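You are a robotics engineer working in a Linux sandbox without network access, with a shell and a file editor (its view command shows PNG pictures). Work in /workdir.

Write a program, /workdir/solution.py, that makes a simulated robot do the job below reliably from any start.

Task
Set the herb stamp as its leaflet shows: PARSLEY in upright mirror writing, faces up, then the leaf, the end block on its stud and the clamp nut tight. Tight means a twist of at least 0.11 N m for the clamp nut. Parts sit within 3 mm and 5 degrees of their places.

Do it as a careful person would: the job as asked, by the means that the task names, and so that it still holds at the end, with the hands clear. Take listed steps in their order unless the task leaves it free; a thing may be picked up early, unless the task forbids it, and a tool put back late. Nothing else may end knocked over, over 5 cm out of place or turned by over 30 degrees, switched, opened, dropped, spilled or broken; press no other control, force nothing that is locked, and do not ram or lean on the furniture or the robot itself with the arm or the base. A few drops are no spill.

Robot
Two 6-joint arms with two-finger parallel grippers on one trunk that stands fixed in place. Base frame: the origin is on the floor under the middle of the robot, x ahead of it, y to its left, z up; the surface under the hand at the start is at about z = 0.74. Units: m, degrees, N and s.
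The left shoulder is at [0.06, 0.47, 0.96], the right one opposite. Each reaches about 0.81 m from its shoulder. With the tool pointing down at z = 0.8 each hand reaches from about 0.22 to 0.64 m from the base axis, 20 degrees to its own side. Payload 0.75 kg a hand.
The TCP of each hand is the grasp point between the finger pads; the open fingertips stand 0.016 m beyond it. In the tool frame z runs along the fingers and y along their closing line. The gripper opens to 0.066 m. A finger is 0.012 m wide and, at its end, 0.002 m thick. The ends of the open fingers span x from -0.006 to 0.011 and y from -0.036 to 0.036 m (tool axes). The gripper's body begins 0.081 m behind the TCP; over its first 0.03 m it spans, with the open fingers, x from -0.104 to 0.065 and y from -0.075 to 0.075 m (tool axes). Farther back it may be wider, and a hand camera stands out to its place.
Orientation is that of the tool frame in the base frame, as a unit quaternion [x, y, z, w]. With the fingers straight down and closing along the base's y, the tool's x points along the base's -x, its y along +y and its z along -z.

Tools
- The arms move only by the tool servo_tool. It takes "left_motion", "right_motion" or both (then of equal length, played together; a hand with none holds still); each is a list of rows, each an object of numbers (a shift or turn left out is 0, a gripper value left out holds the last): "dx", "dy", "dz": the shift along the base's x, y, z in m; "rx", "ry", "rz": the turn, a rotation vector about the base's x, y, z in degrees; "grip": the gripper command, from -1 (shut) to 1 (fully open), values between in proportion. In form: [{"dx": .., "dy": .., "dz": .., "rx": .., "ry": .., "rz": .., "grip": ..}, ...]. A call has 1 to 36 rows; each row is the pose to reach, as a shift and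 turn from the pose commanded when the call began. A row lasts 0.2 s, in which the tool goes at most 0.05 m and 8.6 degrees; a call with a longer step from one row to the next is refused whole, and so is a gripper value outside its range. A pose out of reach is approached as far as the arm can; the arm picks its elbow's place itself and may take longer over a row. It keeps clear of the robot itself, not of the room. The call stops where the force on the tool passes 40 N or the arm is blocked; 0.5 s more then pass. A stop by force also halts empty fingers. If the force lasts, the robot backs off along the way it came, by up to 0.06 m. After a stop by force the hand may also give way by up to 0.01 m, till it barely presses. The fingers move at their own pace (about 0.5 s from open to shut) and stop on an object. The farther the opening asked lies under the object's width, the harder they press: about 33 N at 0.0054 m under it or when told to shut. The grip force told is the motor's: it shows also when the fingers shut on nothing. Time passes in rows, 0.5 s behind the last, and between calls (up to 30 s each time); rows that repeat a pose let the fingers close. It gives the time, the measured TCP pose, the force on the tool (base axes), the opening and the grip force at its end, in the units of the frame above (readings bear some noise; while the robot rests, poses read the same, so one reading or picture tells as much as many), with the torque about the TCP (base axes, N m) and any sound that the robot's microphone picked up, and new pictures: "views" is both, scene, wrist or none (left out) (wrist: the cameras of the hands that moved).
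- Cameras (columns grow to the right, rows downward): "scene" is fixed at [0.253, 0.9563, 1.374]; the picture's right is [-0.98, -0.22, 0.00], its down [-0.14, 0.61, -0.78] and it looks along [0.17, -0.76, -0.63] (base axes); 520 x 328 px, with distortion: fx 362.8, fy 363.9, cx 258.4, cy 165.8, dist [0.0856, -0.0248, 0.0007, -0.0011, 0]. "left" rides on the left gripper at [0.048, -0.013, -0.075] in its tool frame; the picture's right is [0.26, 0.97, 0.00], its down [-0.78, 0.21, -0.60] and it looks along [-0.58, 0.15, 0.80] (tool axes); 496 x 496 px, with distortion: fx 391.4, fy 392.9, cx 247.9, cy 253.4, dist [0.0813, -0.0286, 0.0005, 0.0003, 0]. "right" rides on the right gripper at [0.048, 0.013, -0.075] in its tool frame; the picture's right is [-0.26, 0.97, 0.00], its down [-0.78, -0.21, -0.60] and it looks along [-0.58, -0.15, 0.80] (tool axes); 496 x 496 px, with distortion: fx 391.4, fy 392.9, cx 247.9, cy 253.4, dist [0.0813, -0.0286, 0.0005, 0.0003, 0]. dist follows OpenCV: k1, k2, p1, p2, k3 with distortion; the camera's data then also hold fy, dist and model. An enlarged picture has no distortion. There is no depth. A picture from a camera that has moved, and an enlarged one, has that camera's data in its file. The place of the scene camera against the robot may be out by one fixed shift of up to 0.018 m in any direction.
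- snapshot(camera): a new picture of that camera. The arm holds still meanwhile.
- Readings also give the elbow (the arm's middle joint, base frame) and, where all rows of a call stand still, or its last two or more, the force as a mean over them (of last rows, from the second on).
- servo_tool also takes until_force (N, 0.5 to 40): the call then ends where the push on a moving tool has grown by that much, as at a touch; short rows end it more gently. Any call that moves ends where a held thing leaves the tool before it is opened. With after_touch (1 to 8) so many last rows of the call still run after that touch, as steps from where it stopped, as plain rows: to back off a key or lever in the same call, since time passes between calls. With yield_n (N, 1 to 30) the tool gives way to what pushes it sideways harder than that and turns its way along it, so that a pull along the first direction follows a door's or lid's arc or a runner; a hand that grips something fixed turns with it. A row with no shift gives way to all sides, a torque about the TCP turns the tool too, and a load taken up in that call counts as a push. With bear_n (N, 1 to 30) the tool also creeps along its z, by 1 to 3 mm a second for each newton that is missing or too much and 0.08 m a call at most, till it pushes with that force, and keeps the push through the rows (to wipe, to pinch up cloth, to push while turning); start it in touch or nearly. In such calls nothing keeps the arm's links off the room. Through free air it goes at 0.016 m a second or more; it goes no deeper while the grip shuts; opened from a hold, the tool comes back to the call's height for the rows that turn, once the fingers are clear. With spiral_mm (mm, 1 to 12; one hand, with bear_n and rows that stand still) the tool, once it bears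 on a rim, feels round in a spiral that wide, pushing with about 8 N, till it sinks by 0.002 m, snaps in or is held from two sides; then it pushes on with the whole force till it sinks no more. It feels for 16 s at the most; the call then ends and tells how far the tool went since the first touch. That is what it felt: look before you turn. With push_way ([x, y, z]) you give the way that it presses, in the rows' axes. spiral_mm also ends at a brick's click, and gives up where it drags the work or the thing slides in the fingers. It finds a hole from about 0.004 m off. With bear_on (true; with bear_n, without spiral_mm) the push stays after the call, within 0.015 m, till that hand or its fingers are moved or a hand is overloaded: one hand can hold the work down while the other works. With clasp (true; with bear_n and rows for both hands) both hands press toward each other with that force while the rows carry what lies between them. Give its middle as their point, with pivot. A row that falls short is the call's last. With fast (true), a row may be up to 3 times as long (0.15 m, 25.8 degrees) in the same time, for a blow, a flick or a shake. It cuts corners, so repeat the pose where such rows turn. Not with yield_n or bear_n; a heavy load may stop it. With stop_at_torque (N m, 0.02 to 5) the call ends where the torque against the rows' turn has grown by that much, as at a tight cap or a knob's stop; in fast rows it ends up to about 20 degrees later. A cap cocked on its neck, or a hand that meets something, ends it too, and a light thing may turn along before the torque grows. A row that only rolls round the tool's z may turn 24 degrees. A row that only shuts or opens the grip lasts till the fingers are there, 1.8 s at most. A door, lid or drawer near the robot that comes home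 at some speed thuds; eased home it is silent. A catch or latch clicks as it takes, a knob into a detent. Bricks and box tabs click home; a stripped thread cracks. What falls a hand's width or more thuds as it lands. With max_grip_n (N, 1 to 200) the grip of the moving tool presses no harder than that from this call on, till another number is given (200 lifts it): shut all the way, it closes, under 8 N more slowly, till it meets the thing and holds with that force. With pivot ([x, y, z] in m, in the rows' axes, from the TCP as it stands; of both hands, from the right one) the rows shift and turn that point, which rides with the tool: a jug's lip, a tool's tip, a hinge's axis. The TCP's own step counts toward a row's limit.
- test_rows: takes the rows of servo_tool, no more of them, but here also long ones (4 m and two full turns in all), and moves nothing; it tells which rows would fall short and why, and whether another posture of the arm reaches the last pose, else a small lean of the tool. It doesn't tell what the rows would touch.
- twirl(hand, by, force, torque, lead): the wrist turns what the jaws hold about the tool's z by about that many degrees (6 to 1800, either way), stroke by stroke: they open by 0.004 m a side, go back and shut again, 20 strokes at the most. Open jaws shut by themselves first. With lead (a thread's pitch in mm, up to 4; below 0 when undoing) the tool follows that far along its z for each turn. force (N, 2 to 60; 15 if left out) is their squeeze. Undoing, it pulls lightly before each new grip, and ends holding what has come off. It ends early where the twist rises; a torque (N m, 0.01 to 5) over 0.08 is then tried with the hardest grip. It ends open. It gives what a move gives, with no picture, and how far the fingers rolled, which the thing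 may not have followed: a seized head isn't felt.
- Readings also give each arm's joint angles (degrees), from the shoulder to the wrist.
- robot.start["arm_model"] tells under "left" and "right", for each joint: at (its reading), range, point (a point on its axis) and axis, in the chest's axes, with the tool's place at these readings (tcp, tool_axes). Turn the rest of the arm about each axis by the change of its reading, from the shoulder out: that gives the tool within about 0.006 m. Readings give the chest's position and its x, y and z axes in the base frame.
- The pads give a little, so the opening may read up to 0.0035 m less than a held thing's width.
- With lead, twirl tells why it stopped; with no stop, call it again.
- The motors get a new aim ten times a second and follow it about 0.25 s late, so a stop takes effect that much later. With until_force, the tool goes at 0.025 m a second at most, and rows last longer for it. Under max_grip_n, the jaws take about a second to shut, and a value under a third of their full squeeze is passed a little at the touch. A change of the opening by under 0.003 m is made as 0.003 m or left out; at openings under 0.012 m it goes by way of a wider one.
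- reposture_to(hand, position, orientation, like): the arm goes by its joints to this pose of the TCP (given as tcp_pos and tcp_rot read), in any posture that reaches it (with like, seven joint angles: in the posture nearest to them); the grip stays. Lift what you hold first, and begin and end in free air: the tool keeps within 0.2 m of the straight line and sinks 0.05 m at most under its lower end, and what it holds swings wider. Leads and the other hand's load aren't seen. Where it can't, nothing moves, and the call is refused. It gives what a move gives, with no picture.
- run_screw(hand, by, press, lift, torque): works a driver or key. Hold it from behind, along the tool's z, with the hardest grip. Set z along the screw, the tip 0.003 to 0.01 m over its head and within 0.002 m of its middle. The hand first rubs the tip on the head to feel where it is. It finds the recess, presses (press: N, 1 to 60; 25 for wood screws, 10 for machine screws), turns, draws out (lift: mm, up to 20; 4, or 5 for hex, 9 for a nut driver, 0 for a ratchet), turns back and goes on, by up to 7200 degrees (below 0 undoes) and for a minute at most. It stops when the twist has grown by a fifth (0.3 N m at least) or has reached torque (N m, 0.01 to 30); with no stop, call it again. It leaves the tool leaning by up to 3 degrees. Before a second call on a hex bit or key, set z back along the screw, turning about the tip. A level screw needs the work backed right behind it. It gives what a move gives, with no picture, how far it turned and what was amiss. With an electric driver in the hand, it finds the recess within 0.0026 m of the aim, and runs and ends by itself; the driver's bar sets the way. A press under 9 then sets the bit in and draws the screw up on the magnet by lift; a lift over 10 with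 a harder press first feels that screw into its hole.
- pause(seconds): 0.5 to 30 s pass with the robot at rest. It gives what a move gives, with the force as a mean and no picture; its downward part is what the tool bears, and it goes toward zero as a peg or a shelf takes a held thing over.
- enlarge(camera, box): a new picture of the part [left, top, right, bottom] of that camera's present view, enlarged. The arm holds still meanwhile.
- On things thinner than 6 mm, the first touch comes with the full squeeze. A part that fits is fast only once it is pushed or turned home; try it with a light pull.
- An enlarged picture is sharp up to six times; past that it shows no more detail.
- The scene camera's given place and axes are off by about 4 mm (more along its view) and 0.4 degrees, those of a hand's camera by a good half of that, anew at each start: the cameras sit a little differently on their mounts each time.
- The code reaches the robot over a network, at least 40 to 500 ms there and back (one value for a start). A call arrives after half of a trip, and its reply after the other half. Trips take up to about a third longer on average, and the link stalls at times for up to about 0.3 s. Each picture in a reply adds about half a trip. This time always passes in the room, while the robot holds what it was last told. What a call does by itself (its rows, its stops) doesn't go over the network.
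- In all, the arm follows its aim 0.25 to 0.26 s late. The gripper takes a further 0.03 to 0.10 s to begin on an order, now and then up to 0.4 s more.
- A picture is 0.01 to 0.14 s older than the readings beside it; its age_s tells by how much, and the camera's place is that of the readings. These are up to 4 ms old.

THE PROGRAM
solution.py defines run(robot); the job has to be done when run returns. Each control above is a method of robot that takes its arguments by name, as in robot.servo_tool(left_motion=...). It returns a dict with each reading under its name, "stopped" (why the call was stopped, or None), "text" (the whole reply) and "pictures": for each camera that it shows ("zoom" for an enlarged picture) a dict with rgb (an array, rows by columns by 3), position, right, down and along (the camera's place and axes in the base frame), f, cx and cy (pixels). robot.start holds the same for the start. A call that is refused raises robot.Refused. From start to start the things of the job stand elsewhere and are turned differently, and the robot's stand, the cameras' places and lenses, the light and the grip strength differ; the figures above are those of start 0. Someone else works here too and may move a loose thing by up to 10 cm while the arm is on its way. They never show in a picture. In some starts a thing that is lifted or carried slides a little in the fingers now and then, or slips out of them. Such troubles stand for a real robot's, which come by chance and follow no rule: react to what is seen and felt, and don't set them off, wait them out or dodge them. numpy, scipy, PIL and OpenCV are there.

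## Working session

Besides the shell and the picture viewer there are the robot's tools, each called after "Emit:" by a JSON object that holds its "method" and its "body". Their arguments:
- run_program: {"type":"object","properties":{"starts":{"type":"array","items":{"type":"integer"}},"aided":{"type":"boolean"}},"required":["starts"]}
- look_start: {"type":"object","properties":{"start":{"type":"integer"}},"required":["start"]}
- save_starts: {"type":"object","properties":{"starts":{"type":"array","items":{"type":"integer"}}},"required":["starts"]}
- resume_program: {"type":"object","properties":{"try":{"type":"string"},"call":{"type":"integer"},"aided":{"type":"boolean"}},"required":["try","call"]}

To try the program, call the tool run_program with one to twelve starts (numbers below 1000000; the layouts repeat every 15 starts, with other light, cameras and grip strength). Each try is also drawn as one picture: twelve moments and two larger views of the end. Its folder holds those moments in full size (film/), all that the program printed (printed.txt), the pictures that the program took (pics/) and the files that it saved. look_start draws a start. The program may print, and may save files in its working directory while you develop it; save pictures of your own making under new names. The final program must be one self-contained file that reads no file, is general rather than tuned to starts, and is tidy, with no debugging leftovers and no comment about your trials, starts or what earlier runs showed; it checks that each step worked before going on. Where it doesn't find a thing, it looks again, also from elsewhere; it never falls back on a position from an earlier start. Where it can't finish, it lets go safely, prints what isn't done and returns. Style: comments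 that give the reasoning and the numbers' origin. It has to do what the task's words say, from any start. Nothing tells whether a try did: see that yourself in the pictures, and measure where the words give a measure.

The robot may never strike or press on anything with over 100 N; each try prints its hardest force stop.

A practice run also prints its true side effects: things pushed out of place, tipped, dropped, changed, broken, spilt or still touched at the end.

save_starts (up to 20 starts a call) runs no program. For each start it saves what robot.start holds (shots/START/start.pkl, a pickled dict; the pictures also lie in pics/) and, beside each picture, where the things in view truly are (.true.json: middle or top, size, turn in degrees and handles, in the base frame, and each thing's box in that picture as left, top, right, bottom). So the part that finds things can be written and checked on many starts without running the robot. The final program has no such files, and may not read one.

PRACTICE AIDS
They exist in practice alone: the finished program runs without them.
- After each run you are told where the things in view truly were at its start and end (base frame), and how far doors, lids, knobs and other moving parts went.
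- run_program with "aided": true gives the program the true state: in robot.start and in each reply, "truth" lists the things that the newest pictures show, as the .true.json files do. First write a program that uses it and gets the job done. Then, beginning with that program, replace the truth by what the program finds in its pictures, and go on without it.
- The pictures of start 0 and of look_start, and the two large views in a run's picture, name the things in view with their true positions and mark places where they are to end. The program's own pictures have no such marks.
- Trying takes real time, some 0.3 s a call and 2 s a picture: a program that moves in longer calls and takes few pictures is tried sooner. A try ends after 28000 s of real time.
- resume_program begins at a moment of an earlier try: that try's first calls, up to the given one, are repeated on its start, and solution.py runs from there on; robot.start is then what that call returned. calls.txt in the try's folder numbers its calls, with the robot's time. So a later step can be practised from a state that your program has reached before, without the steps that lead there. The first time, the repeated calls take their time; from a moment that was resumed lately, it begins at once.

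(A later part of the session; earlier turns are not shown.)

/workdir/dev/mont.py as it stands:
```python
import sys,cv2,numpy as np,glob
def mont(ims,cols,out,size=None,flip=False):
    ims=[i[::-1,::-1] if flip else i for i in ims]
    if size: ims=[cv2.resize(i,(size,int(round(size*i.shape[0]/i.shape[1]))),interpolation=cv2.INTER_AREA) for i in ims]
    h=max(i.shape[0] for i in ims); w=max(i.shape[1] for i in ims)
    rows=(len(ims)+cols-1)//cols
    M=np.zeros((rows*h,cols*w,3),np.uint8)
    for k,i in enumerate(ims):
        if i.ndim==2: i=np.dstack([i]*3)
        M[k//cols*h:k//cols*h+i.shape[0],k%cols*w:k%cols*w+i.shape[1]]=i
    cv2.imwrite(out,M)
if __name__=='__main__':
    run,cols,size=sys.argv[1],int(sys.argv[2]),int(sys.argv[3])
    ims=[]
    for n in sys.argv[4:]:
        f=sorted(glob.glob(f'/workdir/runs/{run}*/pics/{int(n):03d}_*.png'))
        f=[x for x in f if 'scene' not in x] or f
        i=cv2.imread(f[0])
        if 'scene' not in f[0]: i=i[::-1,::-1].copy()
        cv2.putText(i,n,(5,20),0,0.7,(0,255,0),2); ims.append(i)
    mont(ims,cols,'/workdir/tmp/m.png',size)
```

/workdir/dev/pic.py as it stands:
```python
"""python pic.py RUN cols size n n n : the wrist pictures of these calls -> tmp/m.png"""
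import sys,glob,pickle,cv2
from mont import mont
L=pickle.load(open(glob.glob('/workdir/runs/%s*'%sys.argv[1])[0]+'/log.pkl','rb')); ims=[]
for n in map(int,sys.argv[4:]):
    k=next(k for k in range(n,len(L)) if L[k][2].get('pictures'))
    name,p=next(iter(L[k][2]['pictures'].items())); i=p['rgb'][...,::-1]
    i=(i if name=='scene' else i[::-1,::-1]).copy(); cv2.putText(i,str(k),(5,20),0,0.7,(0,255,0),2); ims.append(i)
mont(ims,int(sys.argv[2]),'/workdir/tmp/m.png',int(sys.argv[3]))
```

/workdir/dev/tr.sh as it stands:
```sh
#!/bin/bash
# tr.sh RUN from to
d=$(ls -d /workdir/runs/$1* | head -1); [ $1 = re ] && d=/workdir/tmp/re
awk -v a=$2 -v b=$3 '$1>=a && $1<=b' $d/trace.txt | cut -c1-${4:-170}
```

Emit:
{"method": "run_program", "body": {"starts": [266,267,268,269,271,273], "aided": true}}

```text
start 266: the program ran to its end; ended at 2661 s after 875 calls; force stops 0; side effects: none; picture: runs/055_start266/film.png
truly, at the start (base frame, m): stamp holder middle [0.517, 0.083, 0.758], turned 9.0 degrees; letter e block middle [0.465, 0.446, 0.755], turned 178.0 degrees; letter s block middle [0.367, 0.085, 0.755], turned -170.0 degrees; letter a block middle [0.768, 0.329, 0.755], turned -155.0 degrees; letter p block middle [0.37, 0.192, 0.755], turned -2.0 degrees; leaf block middle [0.405, 0.243, 0.755], turned 146.0 degrees; letter y block middle [0.638, 0.162, 0.755], turned 153.0 degrees; letter r block middle [0.685, 0.176, 0.755], turned 121.0 degrees; letter l block middle [0.452, 0.328, 0.755], turned 66.0 degrees; end block middle [0.432, -0.015, 0.748], turned 52.0 degrees; clamp nut middle [0.608, -0.041, 0.746], turned -44.0 degrees; thumb nut middle [0.494, -0.27, 0.747], turned -90.0 degrees; letter f block middle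 [0.537, 0.363, 0.763], turned -90.0 degrees; thumb nut middle [0.564, -0.26, 0.747], turned -90.0 degrees; letter t block middle [0.589, 0.279, 0.763], turned -90.0 degrees; letter board middle [0.589, 0.3, 0.746], turned -90.0 degrees
truly, at the end (base frame, m): stamp holder middle [0.437, 0.189, 0.758], turned 68.0 degrees; letter e block middle [0.437, 0.188, 0.763], turned 68.0 degrees; letter s block middle [0.45, 0.22, 0.763], turned 68.0 degrees; letter a block middle [0.463, 0.251, 0.763], turned 68.0 degrees; letter p block middle [0.469, 0.267, 0.763], turned 68.0 degrees; leaf block middle [0.424, 0.157, 0.763], turned 68.0 degrees; letter y block middle [0.431, 0.172, 0.763], turned 68.0 degrees; letter r block middle [0.456, 0.235, 0.763], turned 68.0 degrees; letter l block middle [0.444, 0.204, 0.763], turned 68.0 degrees; end block middle [0.41, 0.123, 0.756], turned 68.0 degrees; clamp nut middle [0.608, -0.041, 0.746], turned -44.0 degrees; ribbon die middle [0.499, -0.56, 0.747], turned -90.0 degrees; clover die middle [0.509, -0.64, 0.747], turned -90.0 degrees; square die middle [0.514, -0.72, 0.747], turned -90.0 degrees; bridge bar middle [0.489, -0.405, 0.746], turned -87.0 degrees; piston middle [0.591, -0.605, 0.753], turned -90.0 degrees
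Not done, as too much went wrong. Still to be set: end block, clamp nut
calls 876 sim 2660 real 1254 cpu 357

start 267: the program ran to its end; ended at 2192 s after 860 calls; force stops 0; side effects: none; picture: runs/055_start267/film.png
truly, at the start (base frame, m): stamp holder middle [0.545, -0.031, 0.758], turned -92.0 degrees; letter e block middle [0.662, 0.234, 0.755], turned 157.0 degrees; letter s block middle [0.454, 0.025, 0.755], turned 63.0 degrees; letter a block middle [0.455, -0.022, 0.755], turned -20.0 degrees; letter p block middle [0.341, 0.15, 0.755], turned -166.0 degrees; leaf block middle [0.323, 0.034, 0.755], turned 169.0 degrees; letter y block middle [0.606, 0.086, 0.755], turned 65.0 degrees; letter r block middle [0.509, 0.433, 0.755], turned -37.0 degrees; letter l block middle [0.546, 0.135, 0.755], turned -133.0 degrees; end block middle [0.325, -0.056, 0.748], turned 37.0 degrees; clamp nut middle [0.485, 0.109, 0.746], turned -81.0 degrees; letter f block middle [0.487, 0.313, 0.763], turned -90.0 degrees; letter t block middle [0.539, 0.229, 0.763], turned -90.0 degrees; letter board middle [0.539, 0.25, 0.746], turned -90.0 degrees; letter b block middle [0.591, 0.271, 0.763], turned -90.0 degrees; letter v block middle [0.591, 0.187, 0.763], turned -90.0 degrees
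truly, at the end (base frame, m): stamp holder middle [0.453, -0.188, 0.758], turned -94.0 degrees; letter e block middle [0.453, -0.188, 0.763], turned -94.0 degrees; letter s block middle [0.451, -0.222, 0.763], turned -94.0 degrees; letter a block middle [0.448, -0.256, 0.763], turned -94.0 degrees; letter p block middle [0.447, -0.272, 0.763], turned -94.0 degrees; leaf block middle [0.456, -0.154, 0.763], turned -94.0 degrees; letter y block middle [0.455, -0.171, 0.763], turned -94.0 degrees; letter r block middle [0.45, -0.239, 0.763], turned -94.0 degrees; letter l block middle [0.452, -0.205, 0.763], turned -94.0 degrees; end block middle [0.458, -0.118, 0.756], turned -95.0 degrees; clamp nut middle [0.459, -0.106, 0.77], turned 177.0 degrees; ribbon die middle [0.449, -0.61, 0.747], turned -90.0 degrees; clover die middle [0.459, -0.69, 0.747], turned -90.0 degrees; bridge bar middle [0.439, -0.455, 0.746], turned -87.0 degrees; square die middle [0.464, -0.77, 0.747], turned -90.0 degrees; piston middle [0.541, -0.655, 0.753], turned -90.0 degrees
The stamp is set, and the clamp nut took a twist of 0.24 N m.
calls 861 sim 2192 real 1039 cpu 215

start 268: the program ran to its end; ended at 2596 s after 958 calls; force stops 0; side effects: none; picture: runs/055_start268/film.png
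truly, at the start (base frame, m): stamp holder middle [0.496, -0.101, 0.758], turned -26.0 degrees; letter e block middle [0.784, 0.43, 0.755], turned -92.0 degrees; letter s block middle [0.553, 0.041, 0.755], turned -45.0 degrees; letter a block middle [0.784, 0.367, 0.755], turned 99.0 degrees; letter p block middle [0.65, 0.107, 0.755], turned 170.0 degrees; leaf block middle [0.461, 0.216, 0.755], turned 66.0 degrees; letter y block middle [0.508, 0.238, 0.755], turned -39.0 degrees; letter r block middle [0.656, 0.429, 0.755], turned -40.0 degrees; letter l block middle [0.453, 0.283, 0.755], turned 162.0 degrees; end block middle [0.604, 0.162, 0.748], turned 34.0 degrees; clamp nut middle [0.492, 0.109, 0.746], turned -133.0 degrees
truly, at the end (base frame, m): stamp holder middle [0.374, 0.031, 0.758], turned 32.0 degrees; letter e block middle [0.373, 0.031, 0.763], turned 31.0 degrees; letter s block middle [0.403, 0.049, 0.763], turned 31.0 degrees; letter a block middle [0.432, 0.067, 0.763], turned 32.0 degrees; letter p block middle [0.446, 0.076, 0.763], turned 32.0 degrees; leaf block middle [0.344, 0.013, 0.763], turned 31.0 degrees; letter y block middle [0.359, 0.022, 0.763], turned 31.0 degrees; letter r block middle [0.417, 0.058, 0.763], turned 32.0 degrees; letter l block middle [0.388, 0.04, 0.763], turned 31.0 degrees; end block middle [0.314, -0.006, 0.756], turned 31.0 degrees; clamp nut middle [0.303, -0.012, 0.77], turned -81.0 degrees; ribbon die middle [0.549, -0.56, 0.747], turned -90.0 degrees; clover die middle [0.559, -0.64, 0.747], turned -90.0 degrees; square die middle [0.564, -0.72, 0.747], turned -90.0 degrees; bridge bar middle [0.539, -0.405, 0.746], turned -87.0 degrees; piston middle [0.641, -0.605, 0.753], turned -90.0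 degrees
The stamp is set, and the clamp nut took a twist of 0.24 N m.
calls 959 sim 2596 real 1171 cpu 248

start 269: the program ran to its end; ended at 3116 s after 1138 calls; force stops 0; side effects: none; picture: runs/055_start269/film.png
truly, at the start (base frame, m): stamp holder middle [0.385, 0.156, 0.758], turned 12.0 degrees; letter e block middle [0.388, 0.281, 0.755], turned -21.0 degrees; letter s block middle [0.356, 0.364, 0.755], turned -32.0 degrees; letter a block middle [0.67, 0.465, 0.755], turned 136.0 degrees; letter p block middle [0.632, 0.219, 0.755], turned 3.0 degrees; leaf block middle [0.402, 0.0, 0.755], turned -46.0 degrees; letter y block middle [0.598, 0.116, 0.755], turned -146.0 degrees; letter r block middle [0.295, 0.294, 0.755], turned -87.0 degrees; letter l block middle [0.558, 0.041, 0.755], turned 83.0 degrees; end block middle [0.464, 0.036, 0.748], turned 72.0 degrees; clamp nut middle [0.437, -0.075, 0.746], turned 36.0 degrees; letter f block middle [0.487, 0.413, 0.763], turned -90.0 degrees; letter t block middle [0.539, 0.329, 0.763], turned -90.0 degrees; letter board middle [0.539, 0.35, 0.746], turned -90.0 degrees; letter b block middle [0.591, 0.371, 0.763], turned -90.0 degrees; letter v block middle [0.591, 0.287, 0.763], turned -90.0 degrees
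truly, at the end (base frame, m): stamp holder middle [0.393, 0.155, 0.758], turned 11.0 degrees; letter e block middle [0.392, 0.155, 0.763], turned 11.0 degrees; letter s block middle [0.426, 0.161, 0.763], turned 11.0 degrees; letter a block middle [0.459, 0.168, 0.763], turned 11.0 degrees; letter p block middle [0.476, 0.172, 0.763], turned 11.0 degrees; leaf block middle [0.323, 0.064, 0.755], turned -60.0 degrees; letter y block middle [0.376, 0.151, 0.763], turned 12.0 degrees; letter r block middle [0.442, 0.165, 0.763], turned 11.0 degrees; letter l block middle [0.409, 0.159, 0.763], turned 11.0 degrees; end block middle [0.464, 0.036, 0.748], turned 72.0 degrees; clamp nut middle [0.437, -0.075, 0.746], turned 36.0 degrees; clover die middle [0.459, -0.59, 0.747], turned -90.0 degrees; ribbon die middle [0.449, -0.51, 0.747], turned -90.0 degrees; square die middle [0.464, -0.67, 0.747], turned -90.0 degrees; letter f block middle [0.487, 0.413, 0.763], turned -90.0 degrees; piston middle [0.541, -0.555, 0.753], turned -90.0 degrees
Not done, as too much went wrong. Still to be set: leaf, end block, clamp nut
calls 1139 sim 3116 real 1637 cpu 633

start 271: the program ran to its end; ended at 2172 s after 800 calls; force stops 0; side effects: none; picture: runs/055_start271/film.png
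truly, at the start (base frame, m): stamp holder middle [0.491, 0.045, 0.758], turned 6.0 degrees; letter e block middle [0.579, 0.122, 0.755], turned -44.0 degrees; letter s block middle [0.414, 0.149, 0.755], turned -45.0 degrees; letter a block middle [0.346, 0.181, 0.755], turned 143.0 degrees; letter p block middle [0.403, 0.108, 0.755], turned 11.0 degrees; leaf block middle [0.528, 0.117, 0.755], turned -3.0 degrees; letter y block middle [0.662, 0.36, 0.755], turned 97.0 degrees; letter r block middle [0.416, 0.255, 0.755], turned 37.0 degrees; letter l block middle [0.481, -0.085, 0.755], turned 95.0 degrees; end block middle [0.429, -0.041, 0.748], turned -166.0 degrees; clamp nut middle [0.466, -0.145, 0.746], turned 164.0 degrees; letter f block middle [0.487, 0.313, 0.763], turned -90.0 degrees; letter t block middle [0.539, 0.229, 0.763], turned -90.0 degrees; letter board middle [0.539, 0.25, 0.746], turned -90.0 degrees; letter b block middle [0.591, 0.271, 0.763], turned -90.0 degrees; letter v block middle [0.591, 0.187, 0.763], turned -90.0 degrees
truly, at the end (base frame, m): stamp holder middle [0.364, 0.111, 0.758], turned -5.0 degrees; letter e block middle [0.364, 0.111, 0.763], turned -6.0 degrees; letter s block middle [0.398, 0.108, 0.763], turned -6.0 degrees; letter a block middle [0.431, 0.105, 0.763], turned -6.0 degrees; letter p block middle [0.448, 0.103, 0.763], turned -6.0 degrees; leaf block middle [0.33, 0.114, 0.763], turned -6.0 degrees; letter y block middle [0.347, 0.112, 0.763], turned -6.0 degrees; letter r block middle [0.414, 0.106, 0.763], turned -6.0 degrees; letter l block middle [0.381, 0.109, 0.763], turned -6.0 degrees; end block middle [0.297, 0.117, 0.771], turned -5.0 degrees; clamp nut middle [0.466, -0.145,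 0.746], turned 164.0 degrees; ribbon die middle [0.449, -0.61, 0.747], turned -90.0 degrees; clover die middle [0.459, -0.69, 0.747], turned -90.0 degrees; bridge bar middle [0.439, -0.455, 0.746], turned -87.0 degrees; square die middle [0.464, -0.77, 0.747], turned -90.0 degrees; piston middle [0.541, -0.655, 0.753], turned -90.0 degrees
Not done, as the end block is nowhere to be seen. Still to be set: end block, clamp nut
calls 801 sim 2172 real 1068 cpu 301

start 273: the program ran to its end; ended at 2690 s after 993 calls; force stops 0; side effects: none; picture: runs/055_start273/film.png
truly, at the start (base frame, m): stamp holder middle [0.373, -0.034, 0.758], turned 15.0 degrees; letter e block middle [0.77, 0.401, 0.755], turned 93.0 degrees; letter s block middle [0.582, 0.122, 0.755], turned 75.0 degrees; letter a block middle [0.657, 0.107, 0.755], turned 134.0 degrees; letter p block middle [0.564, 0.057, 0.755], turned 13.0 degrees; leaf block middle [0.429, 0.321, 0.755], turned -29.0 degrees; letter y block middle [0.354, 0.199, 0.755], turned 16.0 degrees; letter r block middle [0.706, 0.337, 0.755], turned -153.0 degrees; letter l block middle [0.378, 0.324, 0.755], turned -140.0 degrees; end block middle [0.399, 0.106, 0.748], turned -77.0 degrees; clamp nut middle [0.564, 0.174, 0.746], turned -60.0 degrees; letter f block middle [0.537, 0.363, 0.763], turned -90.0 degrees; letter t block middle [0.589, 0.279, 0.763], turned -90.0 degrees; letter board middle [0.589, 0.3, 0.746], turned -90.0 degrees; letter b block middle [0.641, 0.321, 0.763], turned -90.0 degrees; letter v block middle [0.641, 0.237, 0.763], turned -90.0 degrees
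truly, at the end (base frame, m): stamp holder middle [0.373, 0.024, 0.758], turned 33.0 degrees; letter e block middle [0.372, 0.024, 0.763], turned 33.0 degrees; letter s block middle [0.401, 0.042, 0.763], turned 33.0 degrees; letter a block middle [0.429, 0.061, 0.763], turned 33.0 degrees; letter p block middle [0.444, 0.07, 0.763], turned 33.0 degrees; leaf block middle [0.344, 0.005, 0.763], turned 33.0 degrees; letter y block middle [0.358, 0.015, 0.763], turned 33.0 degrees; letter r block middle [0.415, 0.051, 0.763], turned 33.0 degrees; letter l block middle [0.386, 0.033, 0.763], turned 33.0 degrees; end block middle [0.313, -0.014, 0.756], turned 32.0 degrees; clamp nut middle [0.303, -0.021, 0.77], turned 165.0 degrees; ribbon die middle [0.499, -0.56, 0.747], turned -90.0 degrees; clover die middle [0.509, -0.64, 0.747], turned -90.0 degrees; square die middle [0.514, -0.72, 0.747], turned -90.0 degrees; piston middle [0.591, -0.605, 0.753], turned -90.0 degrees; letter f block middle [0.537, 0.363, 0.763], turned -90.0 degrees
The stamp is set, and the clamp nut took a twist of 0.24 N m.
calls 994 sim 2690 real 1226 cpu 282
```

```bash
cd /workdir; for s in 266 269 271; do echo == $s; grep "PRINT\|STOP" runs/055_start$s/trace.txt | grep -v "left the tool\|Looking" | cut -c1-140 | sed 's/ holder true.*//; s/PRINT //; s/  */ /g' | uniq -f1 -c | head -50; done
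```

```text
== 266
      1  83 DROP P from [398.1 211.0 800.5|2.5 1.6 24.4] true [392 230 755] y8 t0
      1  139 DROP A from [453.9 230.2 801.5|6.7 4.3 35.6] true [456 244 764] y66 t65
      1  151 Trouble: the A is not where it was
      1  201 Trouble: something is in the hand's way
      1  210 Trouble: the P is not in its place
      2  258 Trouble: the fingers missed the P
      1  282 Trouble: something lies where the P was to go
      1  416 DROP R from [424.0 388.2 799.3|-0.1 -0.0 120.0] true [432 389 755] y119 t0
      1  438 DROP R from [442.9 223.8 802.0|9.0 0.1 67.4] true [466 222 767] y66 t90
      1  535 DROP S from [379.7 98.9 801.1|-2.7 1.4 -99.8] true [367 34 748] y54 t90
      1  609 DROP L from [434.9 218.2 801.7|7.3 0.3 67.0] true [376 290 748] y-154 t90
      1  739 Trouble: the leaf is not where it was
      1  782 DROP end block from [343.5 19.1 800.1|0.2 -0.0 59.8] true [353 23 748] y60 t0
      1  808 DROP end block from [397.2 121.1 777.1|0.7 -0.3 67.4] true [409 124 756] y67 t0
      3  824 Trouble: the end block is not where it was
      1  861 Trouble: the end block lies otherwise than it seemed to
      1  868 Trouble: the fingers missed the end block
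      1  872 Not done, as too much went wrong. Still to be set: end block, clamp nut
      1  875 calls 876 sim 2660 real 1254 cpu 357
== 269
      1  71 DROP P from [461.7 179.9 802.3|9.3 0.2 13.0] true [459 172 763] y12 t0
      1  91 DROP P from [461.1 177.1 799.0|-0.2 0.1 14.8] true [462 178 765] y12 t57
      1  207 DROP A from [449.7 176.0 768.8|9.2 0.7 12.0] true [449 164 766] y11 t21
      1  229 Trouble: the P is not in its place
      1  428 DROP R from [436.4 171.7 768.3|9.1 0.1 11.8] true [435 164 763] y11 t0
      1  505 DROP L from [404.5 165.0 802.1|9.0 0.1 12.2] true [402 155 766] y16 t27
      1  526 Trouble: the L is not where it was
      1  599 DROP E from [389.3 160.5 802.0|8.9 0.0 11.6] true [387 150 764] y13 t61
      1  620 Trouble: the E is not where it was
      1  745 DROP Y from [371.7 157.7 769.4|9.0 0.7 12.2] true [372 149 764] y9 t65
      1  884 DROP Y from [392.3 89.1 801.2|6.7 -21.2 69.1] true [404 34 748] y-22 t90
      1  989 DROP leaf from [359.4 146.5 801.2|8.6 0.4 9.9] true [358 152 765] y12 t58
      1 1001 Trouble: the leaf is not where it was
      1 1118 Trouble: the leaf lies otherwise than it seemed to
      1 1128 Trouble: the holder is not where it was
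      1 1128 Not done, as too much went wrong. Still to be set: leaf, end block, clamp nut
      1 1138 calls 1139 sim 3116 real 1637 cpu 633
== 271
      1  120 DROP A from [407.5 134.0 800.9|4.1 5.5 -56.8] true [296 69 748] y123 t90
      1  213 DROP S from [403.1 121.3 800.2|6.7 1.5 -15.2] true [413 146 751] y-35 t90
      1  358 DROP E from [383.8 140.5 798.3|4.8 1.7 -19.9] true [436 259 751] y-25 t90
      1  381 Trouble: something is in the hand's way
      1  499 DROP end block from [390.1 -7.7 799.6|-0.0 0.1 -163.0] true [413 -19 748] y-165 t0
      1  546 DROP end block from [298.5 116.7 781.9|0.1 0.3 -5.5] true [297 117 756] y-6 t0
      1  565 Trouble: the fingers missed the end block
      1  580 DROP end block from [297.9 117.4 797.5|0.1 0.1 -4.7] true [295 116 756] y-6 t0
      1  600 Trouble: the fingers missed the end block
      1  616 DROP end block from [301.3 117.0 798.3|-0.2 0.1 -4.9] true [294 117 756] y-5 t0
      4  627 Trouble: the end block is not where it was
      1  660 Trouble: the end block lies otherwise than it seemed to
      1  686 DROP end block from [294.7 117.5 798.4|0.2 0.1 -4.7] true [297 117 771] y-5 t44
      1  798 Not done, as the end block is nowhere to be seen. Still to be set: end block, clamp nut
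      1  800 calls 801 sim 2172 real 1068 cpu 301
```

```bash
cd /workdir && bash dev/tr.sh 055_start271 546 642 170 | grep -v "renewed\|sits\|track [PARSLEY] \|track leaf\|holder" | cut -c1-150
```

```text
 546      move l [300.9 117.7 802.8|y-6.0 l1.2] off [-1.7 -0.9  1.3] F [-0.5  0.   1.5] w0.0
 546 PRINT Trouble: the held thing left the tool
 546 recover
 547   grip 20 w20.1 f0 [300.3 116.7 804.0|y-6.6 l1.2]
 547  seek end block
 547   PRINT Looking for the end block
 547   look_round end block [298.6 116.6 789.9] 200 0.68
 547    look_over [298.6 116.6 789.9] 130 955.00
 550      move l [246.3 247.9 955.0|y-75.0 l20.0] off [0.5 0.3 0.5] F [ 1.5 -1.4  0.4] w66.0
 551    look_over [298.6 116.6 789.9] 200 980.00
 552      move l [254.9 132.4 980.0|y-10.0 l20.0] off [-0.9  1.2  1.1] F [-1.6  2.3  0.5] w66.0
 554      move l [254.9 132.4 980.0|y-85.0 l20.0] off [-0.4  1.8  0.6] F [-0.2  1.7 -0.2] w66.0
 556      move l [278.4 209.6 980.0|y-75.0 l20.0] off [0.8 0.5 0.1] F [ 0.7 -0.8  0.5] w66.0
 557  found end block [300.7 117.5 749.9|0.0 -0.0 -5.0] true [297 117 756] y-6 t0
 557 inspect
 559   move l [316.3 116.1 847.5|y-5.0 l0.0] off [-0.4  2.9 -0. ] F [-1.1  1.8 -0.2] w66.0
 560 set_part end block grasp(left w22 lean0 skew0 along0 cost0)
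 560  take end block grasp(left w22 lean0 skew0 along0 cost0)
 561    move l [301.2 117.5 833.1|y-5.0 l0.0] off [ 0.3  0.3 -0.9] F [ 0.4 -1.5  0. ] w40.0
 562    track end block sup 0.79 seen 0.62 d [-0.9 -0.8 4.3|0.4 1.9 0.3] -> [299.7 116.8 754.1|0.4 1.9 -4.7]
 562    seen end block [300.  116.7 762.1] y-4.7 true [297 117 756] y-6 t0
 563    move l [300.5 116.7 782.4|y-4.7 l0.0] off [-1.2 -0.6  1.1] F [ 1.2 -1.3  0.2] w40.0
 564    track end block sup 0.75 seen 0.62 d [0.2 0.0 -0.6|1.0 0.2 -0.3] -> [300.2 116.7 753.6|1.0 0.2 -5.0]
 564    seen end block [300.2 116.6 761.6] y-5.0 true [297 117 756] y-6 t0
 565    grip 0 w0.0 f20 [301.4 117.0 783.6|y-4.9 l0.3]
 565 PRINT Trouble: the fingers missed the end block
 565 recover
 566   grip 38 w38.1 f0 [300.8 117.7 783.6|y-4.7 l0.2]
 567   move l [300.8 117.6 838.6|y-4.7 l0.2] off [-0.9  1.6 -0.3] F [-0.4  1.1  0.2] w38.1
 567 inspect
 568   move l [314.6 116.0 847.6|y-4.9 l0.0] off [-0.9 -0.   0.6] F [-0.3  0.3  0.6] w66.0
 569 set_part end block grasp(left w22 lean0 skew0 along0 cost100)
 569  take end block grasp(left w22 lean0 skew0 along0 cost100)
 570    move l [300.7 116.5 832.7|y-5.0 l0.0] off [-1.  -0.4  0.3] F [-0.1  0.6 -0.9] w40.0
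 571    track end block sup 0.81 seen 0.55 d [-3.8 -0.0 0.2|0.6 2.7 0.4] -> [296.5 116.9 753.8|0.6 2.7 -4.6]
 571    seen end block [296.8 116.8 761.8] y-4.6 true [296 117 756] y-6 t0
 572    move l [297.3 116.8 777.9|y-4.6 l0.0] off [-1.6  0.9  0.1] F [-0.1  1.   0. ] w40.0
 573    track end block sup 0.90 seen 0.55 d [0.3 0.2 -1.0|1.0 3.4 0.3] -> [297.1 117.0 752.8|1.0 3.4 -4.3]
 573    seen end block [297.6 116.8 760.7] y-4.3 true [296 117 756] y-6 t0
 574    move l [298.1 116.8 776.9|y-4.3 l0.0] off [ 0.6 -1.   0.1] F [ 0.5 -0.8 -0.8] w40.0
 575    grip 0 w20.8 f26 [299.1 116.1 777.1|y-4.3 l0.2]
 575  set_end_block end block
 575   set_on_stud end block
 575    line_up [-71.0 0.0 38.0|0.0 0.0 0.0] (0.80 0.80 2.00)
 580      move l [298.8 117.2 824.3|y-4.9 l0.0] off [ 0.7 -0.  -2.5] F [-0.6  0.5 -2.3] w0.0
 580 PRINT Trouble: the held thing left the tool
 580 recover
 581   grip 20 w20.1 f0 [300.2 116.2 822.3|y-4.7 l0.3]
 581  seek end block
 581   PRINT Looking for the end block
 581   look_round end block [297.9 117.4 805.5] 200 0.68
 581    look_over [297.9 117.4 805.5] 130 955.00
 584      move l [246.3 247.9 955.0|y-75.0 l20.0] off [1.3 0.4 0.4] F [ 1.  -0.9  0.5] w65.4
 585    look_over [297.9 117.4 805.5] 200 980.00
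 586      move l [254.9 132.4 980.0|y-10.0 l20.0] off [-0.7  0.6  0.6] F [-1.   1.4 -0.7] w65.4
 588      move l [254.9 132.4 980.0|y-85.0 l20.0] off [-0.   0.8 -0.3] F [-0.5 -1.1  0.3] w65.4
 590      move l [278.4 209.6 980.0|y-75.0 l20.0] off [-0.4  1.1  0.1] F [-0.5 -0.4  0.1] w65.4
 591  found end block [299.2 116.6 748.2|0.0 -0.0 -4.7] true [295 116 756] y-6 t0
 591 inspect
 593   move l [313.2 116.0 847.2|y-4.9 l0.0] off [-2.9 -0.6  0.1] F [-0.8  1.  -0.1] w65.4
 594 set_part end block grasp(left w22 lean0 skew0 along0 cost100)
 594  take end block grasp(left w22 lean0 skew0 along0 cost100)
 595    move l [299.7 116.5 833.3|y-4.7 l0.0] off [ 0.7 -0.1  1.3] F [ 1.2  0.6 -0.2] w39.4
 596    track end block sup 0.88 seen 0.65 d [-2.0 -0.4 4.3|0.7 4.0 0.3] -> [297.1 116.3 752.6|0.7 4.0 -4.4]
 596    seen end block [297.7 116.2 760.5] y-4.4 true [295 116 756] y-6 t0
 597    move l [298.2 116.2 782.6|y-4.4 l0.0] off [-2.1  0.7 -0.1] F [-0.6  2.   0.6] w39.4
 598    track end block sup 0.81 seen 0.53 d [-0.7 -0.1 -0.0|0.6 3.5 0.1] -> [297.0 116.2 752.5|0.6 3.5 -4.3]
 598    seen end block [297.4 116.1 760.5] y-4.3 true [295 116 756] y-6 t0
 599    move l [297.9 116.0 782.6|y-4.3 l0.0] off [1.  0.4 0.3] F [ 1.  -0.3 -1.1] w39.4
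 600    grip 0 w0.0 f21 [299.9 117.1 783.6|y-4.3 l0.3]
 600 PRINT Trouble: the fingers missed the end block
 600 recover
 601   grip 38 w38.1 f0 [300.0 115.7 783.8|y-4.0 l0.3]
 602   move l [299.9 115.9 838.8|y-4.0 l0.3] off [-0.4  1.   0.7] F [ 0.3  0.1 -0.1] w38.1
 602 inspect
 603   move l [314.7 114.9 847.8|y-4.5 l0.0] off [-0.1  1.7 -0.1] F [-0.4  0.9 -0.9] w66.0
 604 ferry end block
 604  take end block grasp(left w22 lean0 skew0 along0 cost0)
 606    move l [296.9 116.1 832.9|y175.7 l0.0] off [-1.4 -0.5  1.4] F [-0.8 -1.3 -0.1] w40.0
 607    track end block sup 0.61 seen 0.64 d [9.0 1.4 -1.3|-0.0 -0.5 -0.5] -> [306.5 116.8 751.2|-0.0 -0.5 -4.9]
 607    seen end block [306.5 116.8 759.2] y-4.9 true [294 117 756] y-5 t0
 608    move l [306.0 116.9 776.6|y175.1 l0.0] off [0.1 2.  0.2] F [-1.5  2.4  0.2] w40.0
 609    track end block sup 0.65 seen 0.45 d [-4.9 0.6 1.4|-0.4 -0.7 0.3] -> [301.6 117.8 752.6|-0.4 -0.7 -4.6]
 609    seen end block [301.5 117.9 760.6] y-4.6 true [294 117 756] y-5 t0
 610    move l [301.0 117.9 778.0|y175.4 l0.0] off [ 0.9  0.3 -1.3] F [-0.1 -0.4 -0.4] w40.0
 611    grip 0 w20.8 f26 [301.9 117.9 777.0|y175.1 l0.1]
 611  put_down left [344.0 196.0 740.0|0.0 0.0 -0.0]
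 616    move l [344.4 196.0 824.4|y180.0 l0.0] off [-42.7 -79.   -1.7] F [-0.5 -0.2 -1.3] w0.0
 616 PRINT Trouble: the held thing left the tool
 616 recover
 617   grip 20 w20.1 f0 [301.7 116.6 823.0|y175.1 l0.3]
 617  seek end block
 617   PRINT Looking for the end block
 617   look_round end block [301.3 117.  806.3] 200 0.68
 617    look_over [301.3 117.  806.3] 130 955.00
 620      move l [246.3 247.9 955.0|y-75.0 l20.0] off [ 0.2  1.1 -0.9] F [-0.1  0.   0.3] w66.0
 621  found end block [302.4 104.4 726.7|0.0 0.0 -5.0] true [294 117 756] y-5 t0
 621 inspect
 623   move l [311.8 116.0 847.4|y-4.6 l0.0] off [-1.9  0.3  0.6] F [ 0.5 -0.5 -0.1] w66.0
 624 ferry end block
 624  take end block grasp(left w22 lean0 skew0 along0 cost0)
 626    move l [301.9 104.4 833.6|y175.0 l0.0] off [ 0.4 -0.1  0.3] F [-0.3 -0.4  0.1] w40.0
 627    track end block sup 0.02 seen 0.57 d [-8.1 -10.0 2.9|0.1 0.0 -0.9] -> [293.4 95.1 729.6|0.1 0.0 -5.9]
 627 PRINT Trouble: the end block is not where it was
 627 recover
 627  seek end block
 627   PRINT Looking for the end block
 627   look_round end block [302.4 104.4 734.7] 200 0.68
 627    look_over [302.4 104.4 734.7] 130 955.00
 629      move l [246.3 247.9 955.0|y-75.0 l20.0] off [0.2 1.  0.5] F [ 0.1 -0.4 -0.3] w66.0
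 630  found end block [303.1 103.2 723.8|-0.0 0.0 -4.7] true [294 117 756] y-5 t0
 630 inspect
 632   move l [313.4 116.1 848.1|y-4.8 l0.0] off [-0.4  0.7 -0.7] F [-0.2  0.9 -0.1] w66.0
 633 ferry end block
 633  take end block grasp(left w22 lean15 skew0 along0 cost23)
 635    move l [319.4 101.9 832.9|y175.3 l15.0] off [-0.6  0.7 -0.1] F [ 0.6 -0.3 -0.6] w40.0
 636    track end block sup 0.03 seen 0.37 d [0.9 -0.3 2.2|-0.0 0.1 0.4] -> [303.9 102.9 726.0|-0.0 0.1 -4.3]
 636 PRINT Trouble: the end block is not where it was
 636 recover
 636  seek end block
 636   PRINT Looking for the end block
 636   look_round end block [303.1 103.2 731.8] 200 0.68
 636    look_over [303.1 103.2 731.8] 130 955.00
 638      move l [246.3 247.9 955.0|y-75.0 l20.0] off [1.1 1.5 0.3] F [ 0.4  0.4 -0.5] w66.0
 639  found end block [302.4 104.4 726.9|-0.0 0.0 -5.0] true [294 117 756] y-5 t0
 639 inspect
 641   move l [313.1 116.1 847.5|y-4.8 l0.0] off [-0.3  1.1 -0.7] F [0.1 0.5 0.1] w66.0
 642 ferry end block
 642  take end block grasp(left w22 lean-15 skew0 along0 cost22)
```

```bash
cd /workdir && bash dev/tr.sh 055_start266 808 870 170 | grep -v "renewed\|sits\|track [PARSLEY] \|track leaf\|holder\|move" | cut -c1-150
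```

```text
 808 PRINT Trouble: the held thing left the tool
 808 recover
 809   grip 20 w20.1 f0 [398.0 118.9 799.8|y67.1 l0.4]
 810   grip 38 w38.0 f0 [398.3 119.2 799.5|y67.1 l0.6]
 811  seek end block
 811   PRINT Looking for the end block
 811   look_round end block [397.2 121.1 785.1] 200 0.68
 811    look_over [397.2 121.1 785.1] 130 955.00
 817  found end block [407.4 120.1 735.6|-0.0 0.0 68.8] true [409 124 756] y67 t0
 817 inspect
 820 set_part end block grasp(left w22 lean0 skew0 along0 cost0)
 820  take end block grasp(left w22 lean0 skew0 along0 cost0)
 822    track end block sup 0.61 seen 0.33 d [0.2 7.3 -0.4|0.2 -0.1 -1.4] -> [400.7 123.0 735.2|0.2 -0.1 67.4]
 822    seen end block [400.7 123.  743.2] y67.4 true [409 124 756] y67 t0
 824    track end block sup 0.21 seen 0.26 d [-0.5 -1.4 0.5|-0.0 0.0 0.1] -> [401.8 122.0 735.7|-0.0 0.0 67.4]
 824 PRINT Trouble: the end block is not where it was
 824 recover
 825   grip 53.90 w54.1 f0 [400.6 123.0 775.3|y67.4 l0.1]
 826  seek end block
 826   PRINT Looking for the end block
 826   look_round end block [400.7 123.  743.2] 200 0.68
 826    look_over [400.7 123.  743.2] 130 955.00
 831  found end block [416.2 115.4 722.7|-0.0 0.0 67.0] true [409 124 756] y67 t0
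 831 inspect
 834 set_part end block grasp(left w22 lean0 skew0 along0 cost100)
 834  take end block grasp(left w22 lean0 skew0 along0 cost100)
 836    track end block sup 0.28 seen 0.69 d [0.3 -2.0 -0.2|0.0 -0.0 0.7] -> [418.2 114.8 722.5|0.0 -0.0 67.7]
 836 PRINT Trouble: the end block is not where it was
 836 recover
 836  seek end block
 836   PRINT Looking for the end block
 836   look_round end block [416.2 115.4 730.7] 200 0.68
 836    look_over [416.2 115.4 730.7] 130 955.00
 841  found end block [408.7 120.1 733.1|-0.0 -0.0 68.7] true [409 124 756] y67 t0
 841 inspect
 844 ferry end block
 844  take end block grasp(left w22 lean0 skew0 along0 cost0)
 847    track end block sup 1.00 seen 0.19 d [0.1 7.1 0.1|-0.0 0.0 -1.1] -> [402.2 122.8 733.2|-0.0 0.0 67.6]
 847    seen end block [402.2 122.8 741.2] y67.6 true [409 124 756] y67 t0
 849    track end block sup 0.33 seen 0.37 d [0.0 -0.5 -0.1|-0.9 -0.0 0.5] -> [402.6 122.7 733.1|-0.9 -0.0 68.2]
 849 PRINT Trouble: the end block is not where it was
 849 recover
 850   grip 53.90 w54.1 f0 [401.1 123.1 776.5|y-112.5 l0.3]
 851  seek end block
 851   PRINT Looking for the end block
 851   look_round end block [402.2 122.8 741.2] 200 0.68
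 851    look_over [402.2 122.8 741.2] 130 955.00
 856  found end block [416.6 113.6 721.0|0.0 0.0 66.1] true [409 124 756] y67 t0
 856 inspect
 859 ferry end block
 859  take end block grasp(left w22 lean-15 skew0 along0 cost22)
 861    track end block sup 0.35 seen 0.73 d [-1.0 -1.3 -0.1|0.0 -0.0 1.4] -> [417.3 112.2 720.9|0.0 -0.0 67.6]
 861    seen end block [399.8 118.8 756. ] y67.5 true [409 124 756] y67 t0
 861 PRINT Trouble: the end block lies otherwise than it seemed to
 861 recover
 861 inspect
 863 set_part end block grasp(left w22 lean0 skew0 along0 cost100)
 863  take end block grasp(left w22 lean0 skew0 along0 cost100)
 865    track end block sup 0.87 seen 0.69 d [-1.4 -0.3 3.8|0.6 1.0 -0.0] -> [399.6 117.4 751.9|0.6 1.0 67.4]
 865    seen end block [399.7 117.5 759.9] y67.4 true [409 124 756] y67 t0
 867    track end block sup 0.78 seen 0.67 d [0.5 -0.0 -0.9|0.7 -0.0 0.0] -> [400.0 117.9 751.0|0.7 -0.0 67.4]
 867    seen end block [400.1 117.9 759. ] y67.4 true [409 124 756] y67 t0
 868    grip 0 w13.2 f20 [398.7 118.1 782.6|y67.5 l0.3]
 868 PRINT Trouble: the fingers missed the end block
 868 recover
 869   grip 38 w38.3 f0 [399.9 116.6 782.8|y67.5 l0.3]
 870 inspect
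```

```bash
cd /workdir && bash dev/tr.sh 055_start271 557 600 170 | grep "holder" | cut -c1-150; bash dev/tr.sh 055_start269 1100 1130 170 | grep -v "renewed\|sits\|track [PARSLEY] \|move" | cut -c1-150;  bash dev/tr.sh 055_start266 139 290 170 | grep "PRINT\|found\|take\|grip 0\|seen [AP]\|put_down\|sits" | cut -c1-150
```

```text
 560   track holder sup 0.93 seen 0.46 d [-1.7 -0.1 0.1|0.3 0.1 0.1] -> [369.4 111.3 742.6|0.3 0.1 -4.9]
 560   seen holder [369.4 111.3 750.6] y-4.9 true [367 110 758] y-5 t0
 569   track holder sup 0.93 seen 0.44 d [-1.5 0.2 -0.4|1.9 -0.0 0.1] -> [368.0 111.6 742.2|1.9 -0.0 -4.9]
 569   seen holder [368.  111.3 750.2] y-4.9 true [366 110 758] y-5 t0
 580      PRINT DROP end block from [297.9 117.4 797.5|0.1 0.1 -4.7] true [295 116 756] y-6 t0 holder true [366 110 758] y-5 t0
 594   track holder sup 0.95 seen 0.47 d [1.6 -0.8 0.6|-1.2 0.3 0.3] -> [369.5 110.4 742.8|-1.2 0.3 -4.5]
 594   seen holder [369.6 110.5 750.8] y-4.5 true [366 110 758] y-5 t0
1100    grip 0 w15.9 f33 [375.5 90.1 758.3|y103.1 l35.2]
1100  put_down left [392.0 84.0 740.0|0.0 0.0 -70.0]
1103    track None sup 0.87 seen 0.61 d [-0.1 0.3 -2.0|0.8 0.6 0.6] -> [392.6 83.5 797.0|0.8 0.5 -69.4]
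1103    hold [-14.8 0.1 -18.1|-54.2 0.8 -90.2] w15.9 at [392.6 83.5 797.0|0.8 0.5 -69.4] true [387  79 811] y-69 t0
1104   let_go left
1106     grip 37.70 w37.8 f0 [387.3 80.6 762.9|y20.1 l55.2]
1107  seek leaf
1107   PRINT Looking for the leaf
1107   look_round leaf [393.   82.8 755.1] 200 0.68
1107    look_over [393.   82.8 755.1] 130 955.00
1114  found leaf [395.2 81.7 736.3|0.0 0.0 110.3] true [387  78 755] y-70 t0
1114 set_part leaf grasp(left w22 lean0 skew0 along0 cost32)
1114  take leaf grasp(left w22 lean0 skew0 along0 cost32)
1118    track leaf sup 0.67 seen 1.00 d [0.3 1.6 6.4|0.0 -0.2 1.8] -> [393.6 81.4 742.7|0.0 -0.2 112.1]
1118    seen leaf [393.5  81.4 757.2] y-68.3 true [387  78 755] y-70 t0
1118 PRINT Trouble: the leaf lies otherwise than it seemed to
1118 recover
1118 inspect
1120   track holder sup 0.88 seen 0.64 d [0.3 -0.4 0.1|-1.7 -0.0 -0.0] -> [396.4 158.4 742.6|-1.7 -0.0 12.1]
1120   seen holder [396.4 158.7 750.6] y12.1 true [393 155 758] y11 t0
1120 set_part leaf grasp(left w22 lean0 skew0 along0 cost0)
1120  take leaf grasp(left w22 lean0 skew0 along0 cost0)
1122    track leaf sup 0.84 seen 1.00 d [-1.8 -0.2 -2.4|1.0 -0.1 -0.5] -> [392.7 83.1 740.0|1.0 -0.1 -68.9]
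1122    seen leaf [392.5  83.  754.9] y-68.8 true [387  78 755] y-70 t0
1124    track leaf sup 0.86 seen 1.00 d [0.2 0.4 0.5|0.6 0.2 0.1] -> [392.9 83.0 740.5|0.6 0.2 -68.7]
1124    seen leaf [392.8  82.9 755.4] y-68.7 true [387  78 755] y-70 t0
1125    grip 0 w20.7 f33 [392.6 83.2 767.5|y-68.8 l0.2]
1125  set_block leaf
1125   line_up [-41.5 1.8 20.0|9.0 0.0 0.0] (2.50 1.20 2.00)
1127    watch_holder 8
1128      track leaf sup 0.81 seen 0.51 d [-0.1 -0.0 0.5|-0.3 -0.4 -0.3] -> [355.9 150.2 801.4|8.7 -0.3 11.5]
1128      hold [0.3 -0.0 -26.5|-0.3 -0.4 -0.3] w20.7 at [355.9 150.2 801.4|8.7 -0.3 11.5] true [353 143 816] y11 t10
1128      track holder sup 0.79 seen 0.35 d [-0.2 1.3 -2.3|2.6 -0.3 -0.0] -> [395.9 159.9 740.3|2.6 -0.3 12.1]
1128      track holder sup 0.65 seen 0.37 d [-3.7 -0.7 3.2|2.6 -0.9 -1.3] -> [396.2 159.9 740.9|2.6 -0.9 12.0]
1128      track holder sup 0.62 seen 0.48 d [1.4 0.9 2.4|2.3 0.6 -1.4] -> [401.7 161.4 739.3|2.3 0.6 12.4]
1128      track holder sup 0.63 seen 0.48 d [2.4 1.5 -0.5|2.5 -0.1 -1.2] -> [402.1 161.3 740.1|2.5 -0.1 12.1]
1128 PRINT Trouble: the holder is not where it was
1128 PRINT Not done, as too much went wrong. Still to be set: leaf, end block, clamp nut
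1128 withdraw
1128  recover
1128   put_down left [328.0 68.0 740.0|0.0 -0.0 -60.0]
1130     track leaf sup 0.85 seen 0.63 d [-0.3 0.4 -2.9|0.5 1.9 0.3] -> [328.3 68.1 796.7|0.6 2.0 -59.6]
1130     hold [-0.0 0.4 -29.3|0.3 1.5 0.0] w20.7 at [328.3 68.1 796.7|0.6 2.0 -59.6] true [323  64 811] y-60 t2
 139     PRINT DROP A from [453.9 230.2 801.5|6.7 4.3 35.6] true [456 244 764] y66 t65 holder true [435 189 758] y68 t0
 139 PRINT Trouble: the held thing left the tool
 140   PRINT Looking for the A
 146  found A [444.0 245.2 728.1|-0.0 -0.0 71.6] true [456 244 764] y66 t65
 149   sits P True
 149  take A grasp(left w22 lean0 skew0 along0 cost0)
 151 PRINT Trouble: the A is not where it was
 151   PRINT Looking for the A
 164  found A [460.5 234.0 758.1|66.7 1.0 -113.4] true [456 244 764] y66 t65
 167   sits P True
 167  take A grasp(left w36 lean0 skew0 along0 cost0)
 170    seen A [448.3 240.3 764.9] y-113.8 true [456 244 764] y66 t65
 172    seen A [447.8 240.6 765.6] y-113.1 true [456 244 764] y66 t65
 173    grip 0 w33.0 f20 [449.0 239.2 779.5|y-113.6 l1.5]
 173  put_down left [501.5 145.6 750.3|66.7 1.0 -100.4]
 179   PRINT Looking for the A
 192  found A [403.9 249.0 750.6|90.0 0.0 146.9] true [498 152 751] y80 t90
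 195   sits P True
 195  take A grasp(left w17 lean-25 skew-9 along0 cost145)
 197    seen A [411.4 261.2 751.6] y147.1 true [498 152 751] y80 t90
 199    seen A [411.4 261.6 751.6] y147.4 true [498 152 751] y80 t90
 201 PRINT Trouble: something is in the hand's way
 206   sits P False
 208   sits P False
 210   sits P False
 210 PRINT Trouble: the P is not in its place
 210   PRINT Looking for the P
 221  found P [504.2 144.9 752.2|90.0 0.0 -100.5] true [461 249 757] y135 t90
 224  take P grasp(left w17 lean-40 skew0 along0 cost60)
 228    seen P [489.6 147.5 752.3] y-100.7 true [461 249 757] y135 t90
 230    seen P [490.8 147.4 750.9] y-100.1 true [461 249 757] y135 t90
 231    grip 0 w15.8 f20 [482.0 148.1 757.5|y169.4 l39.9]
 231  put_down left [488.8 149.3 741.1|6.0 0.0 -30.0]
 238   PRINT Looking for the P
 252  found P [461.2 261.2 750.2|68.2 -90.0 0.0] true [461 249 757] y135 t90
 252  take P grasp(left w22 lean0 skew0 along0 cost0)
 255    seen P [450.9 239.6 745.9] y-160.3 true [461 249 757] y135 t90
 257    seen P [450.1 238.6 747.9] y-169.1 true [461 249 757] y-22 t90
 258    grip 0 w38.0 f20 [450.7 238.3 773.9|y-111.6 l0.1]
 258 PRINT Trouble: the fingers missed the P
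 263  take P grasp(left w30 lean0 skew0 along0 cost0)
 265    seen P [458.2 244.7 755.4] y-70.2 true [462 249 757] y127 t90
 267    seen P [453.9 245.8 757.5] y-15.0 true [462 249 757] y127 t90
 269    grip 0 w0.0 f16 [454.3 246.4 786.6|y-22.7 l0.1]
 269 PRINT Trouble: the fingers missed the P
 273  take P grasp(left w22 lean15 skew0 along0 cost22)
 275    seen P [453.7 245.2 756.7] y-169.3 true [462 249 757] y127 t90
 277    seen P [453.3 244.1 758.5] y159.9 true [462 249 757] y127 t90
 278    grip 0 w21.1 f20 [452.7 243.1 780.0|y67.1 l14.9]
 278  put_down left [502.0 142.9 748.5|-20.0 -90.0 0.0]
 282 PRINT Trouble: something lies where the P was to go
 282  put_down left [383.4 311.1 748.5|-60.0 -90.0 0.0]
 289   PRINT Looking for the P
```

```bash
cd /workdir/dev && bash tr.sh 055_start266 173 201 170 | grep -v "renewed" | cut -c1-150 | head -50; grep -n " leaf " ../runs/055_start266/trace.txt | head -8 | cut -c1-140; python pic.py 055_start266 4 380 184 197 199 206 2>&1 | tail -2
```

```text
 173    grip 0 w33.0 f20 [449.0 239.2 779.5|y-113.6 l1.5]
 173  put_down left [501.5 145.6 750.3|66.7 1.0 -100.4]
 174    move l [487.8 146.7 830.3|y-100.0 l0.0] off [ 0.  -0.8 -2.1] F [ 2.6 -1.2 -0.5] w33.0
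 175    track None sup 0.77 seen 0.81 d [-0.0 0.7 0.9|0.2 0.5 1.0] -> [500.9 145.0 809.2|67.0 0.5 -99.9]
 175    hold [-1.4 13.1 -19.0|66.9 0.3 0.4] w33.0 at [500.9 145.0 809.2|67.0 0.5 -99.9] true [496 150 813] y80 t67
 176    move l [488.3 146.7 766.2|y-100.0 l0.0] off [1.3 0.  4.1] F [-1.6  1.7  3.6] w33.0
 176   let_go left
 177     move l [489.7 146.7 770.3|y-100.0 l0.1] off [0.1 0.9 0.3] F [ 0.1 -0.2  0.2] w33.0
 178     grip 54.16 w53.8 f0 [489.6 146.4 770.7|y-100.0 l0.0]
 179     move l [489.6 146.4 825.7|y-100.0 l0.0] off [ 0.5 -0.6 -0.3] F [ 1.9 -1.9  0.1] w53.8
 179  seek A
 179   PRINT Looking for the A
 179   look_round A [489.5 149.  757.4] 200 0.68
 179    look_over [489.5 149.  757.4] 130 955.00
 181      move l [342.7 132.7 955.0|y-0.0 l20.0] off [-0.7  0.4  0.5] F [-1.3  0.7 -1.7] w66.0
 183      move l [310.6 171.0 955.0|y-75.0 l20.0] off [-0.6  0.1  0.5] F [-0.4  0.5 -0.9] w66.0
 184    look_over [489.5 149.  757.4] 200 980.00
 185      move l [435.3 154.8 980.0|y-40.0 l20.0] off [ 0.9  0.7 -0. ] F [-0.3 -0.2 -0.9] w66.0
 187      move l [397.0 187.0 980.0|y-40.0 l20.0] off [-0.3  0.  -0.7] F [ 0.8 -0.1 -0.8] w66.0
 189      move l [397.0 187.0 980.0|y-90.0 l20.0] off [-0.7 -0.   0.3] F [-0.9  1.5  0. ] w66.0
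 191      move l [520.3 302.2 980.0|y-45.0 l20.0] off [-0.2 -0.1  3.9] F [-0.6  0.7  0.5] w66.0
 192  found A [403.9 249.0 750.6|90.0 0.0 146.9] true [498 152 751] y80 t90
 192 inspect
 194   move l [405.8 133.7 846.9|y67.6 l0.0] off [-1.6 -0.2 -0.2] F [-1.7  1.4 -0.4] w66.0
 195   track holder sup 0.97 seen 0.83 d [0.3 -0.5 -0.0|-1.0 0.4 -0.2] -> [427.3 184.6 741.9|-1.0 0.4 67.4]
 195   seen holder [427.2 184.7 749.9] y67.4 true [436 189 758] y67 t0
 195   track P sup 0.84 seen 0.91 d [-0.8 0.0 -0.1|0.2 0.1 -0.0] -> [459.3 262.0 749.8|0.2 0.1 67.4]
 195   sits P True
 195 ferry A
 195  take A grasp(left w17 lean-25 skew-9 along0 cost145)
 196    move l [430.8 282.2 808.5|y47.9 l25.0] off [0.8 0.6 0.8] F [ 1.2 -0.1  0. ] w38.0
 197    track None sup 0.71 seen 1.00 d [0.3 0.9 -0.6|-0.5 0.3 -0.4] -> [403.3 248.7 751.5|89.5 0.4 147.1]
 197    seen A [411.4 261.2 751.6] y147.1 true [498 152 751] y80 t90
 198    move l [414.5 264.7 759.6|y48.1 l25.0] off [  0.4 -10.1  10.5] F [-4.5 -1.1  9.4] w38.0
 199    track None sup 0.74 seen 1.00 d [0.2 -0.0 0.4|0.1 0.3 -0.1] -> [403.4 249.1 751.6|90.1 0.1 147.4]
 199    seen A [411.4 261.6 751.6] y147.4 true [498 152 751] y80 t90
 200    move l [414.5 265.1 759.6|y48.4 l25.0] off [  0.5 -10.7  10.5] F [-1.9 -2.9 12.1] w37.6
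 201    move l [414.3 266.6 758.1|y48.4 l25.0] off [  0.6 -12.   11.9] F [-3.5 -2.1 12.9] w38.0
 201 PRINT Trouble: something is in the hand's way
 201 recover
42:  42  leaf [398.2 238.6 752.3] y146 up1.0 true [405 243 755] y146 t0
1190: 736  take leaf grasp(left w22 lean0 skew0 along0 cost0)
1192: 739    track leaf sup 0.05 seen 1.00 d [-9.3 10.1 0.9|-0.0 -0.0 -0.2] -> [400.3 225.0 738.4|-0.0 -0.0 145.8]
1193: 739 PRINT Trouble: the leaf is not where it was
1197: 739   look_round leaf [398.2 238.6 752.3] 200 0.68
1201: 743  found leaf [331.1 270.5 736.7|0.0 -0.0 -169.8] true [339 273 755] y-170 t0
1220: 746 set_part leaf grasp(left w22 lean0 skew0 along0 cost0)
1221: 746  take leaf grasp(left w22 lean0 skew0 along0 cost0)
```

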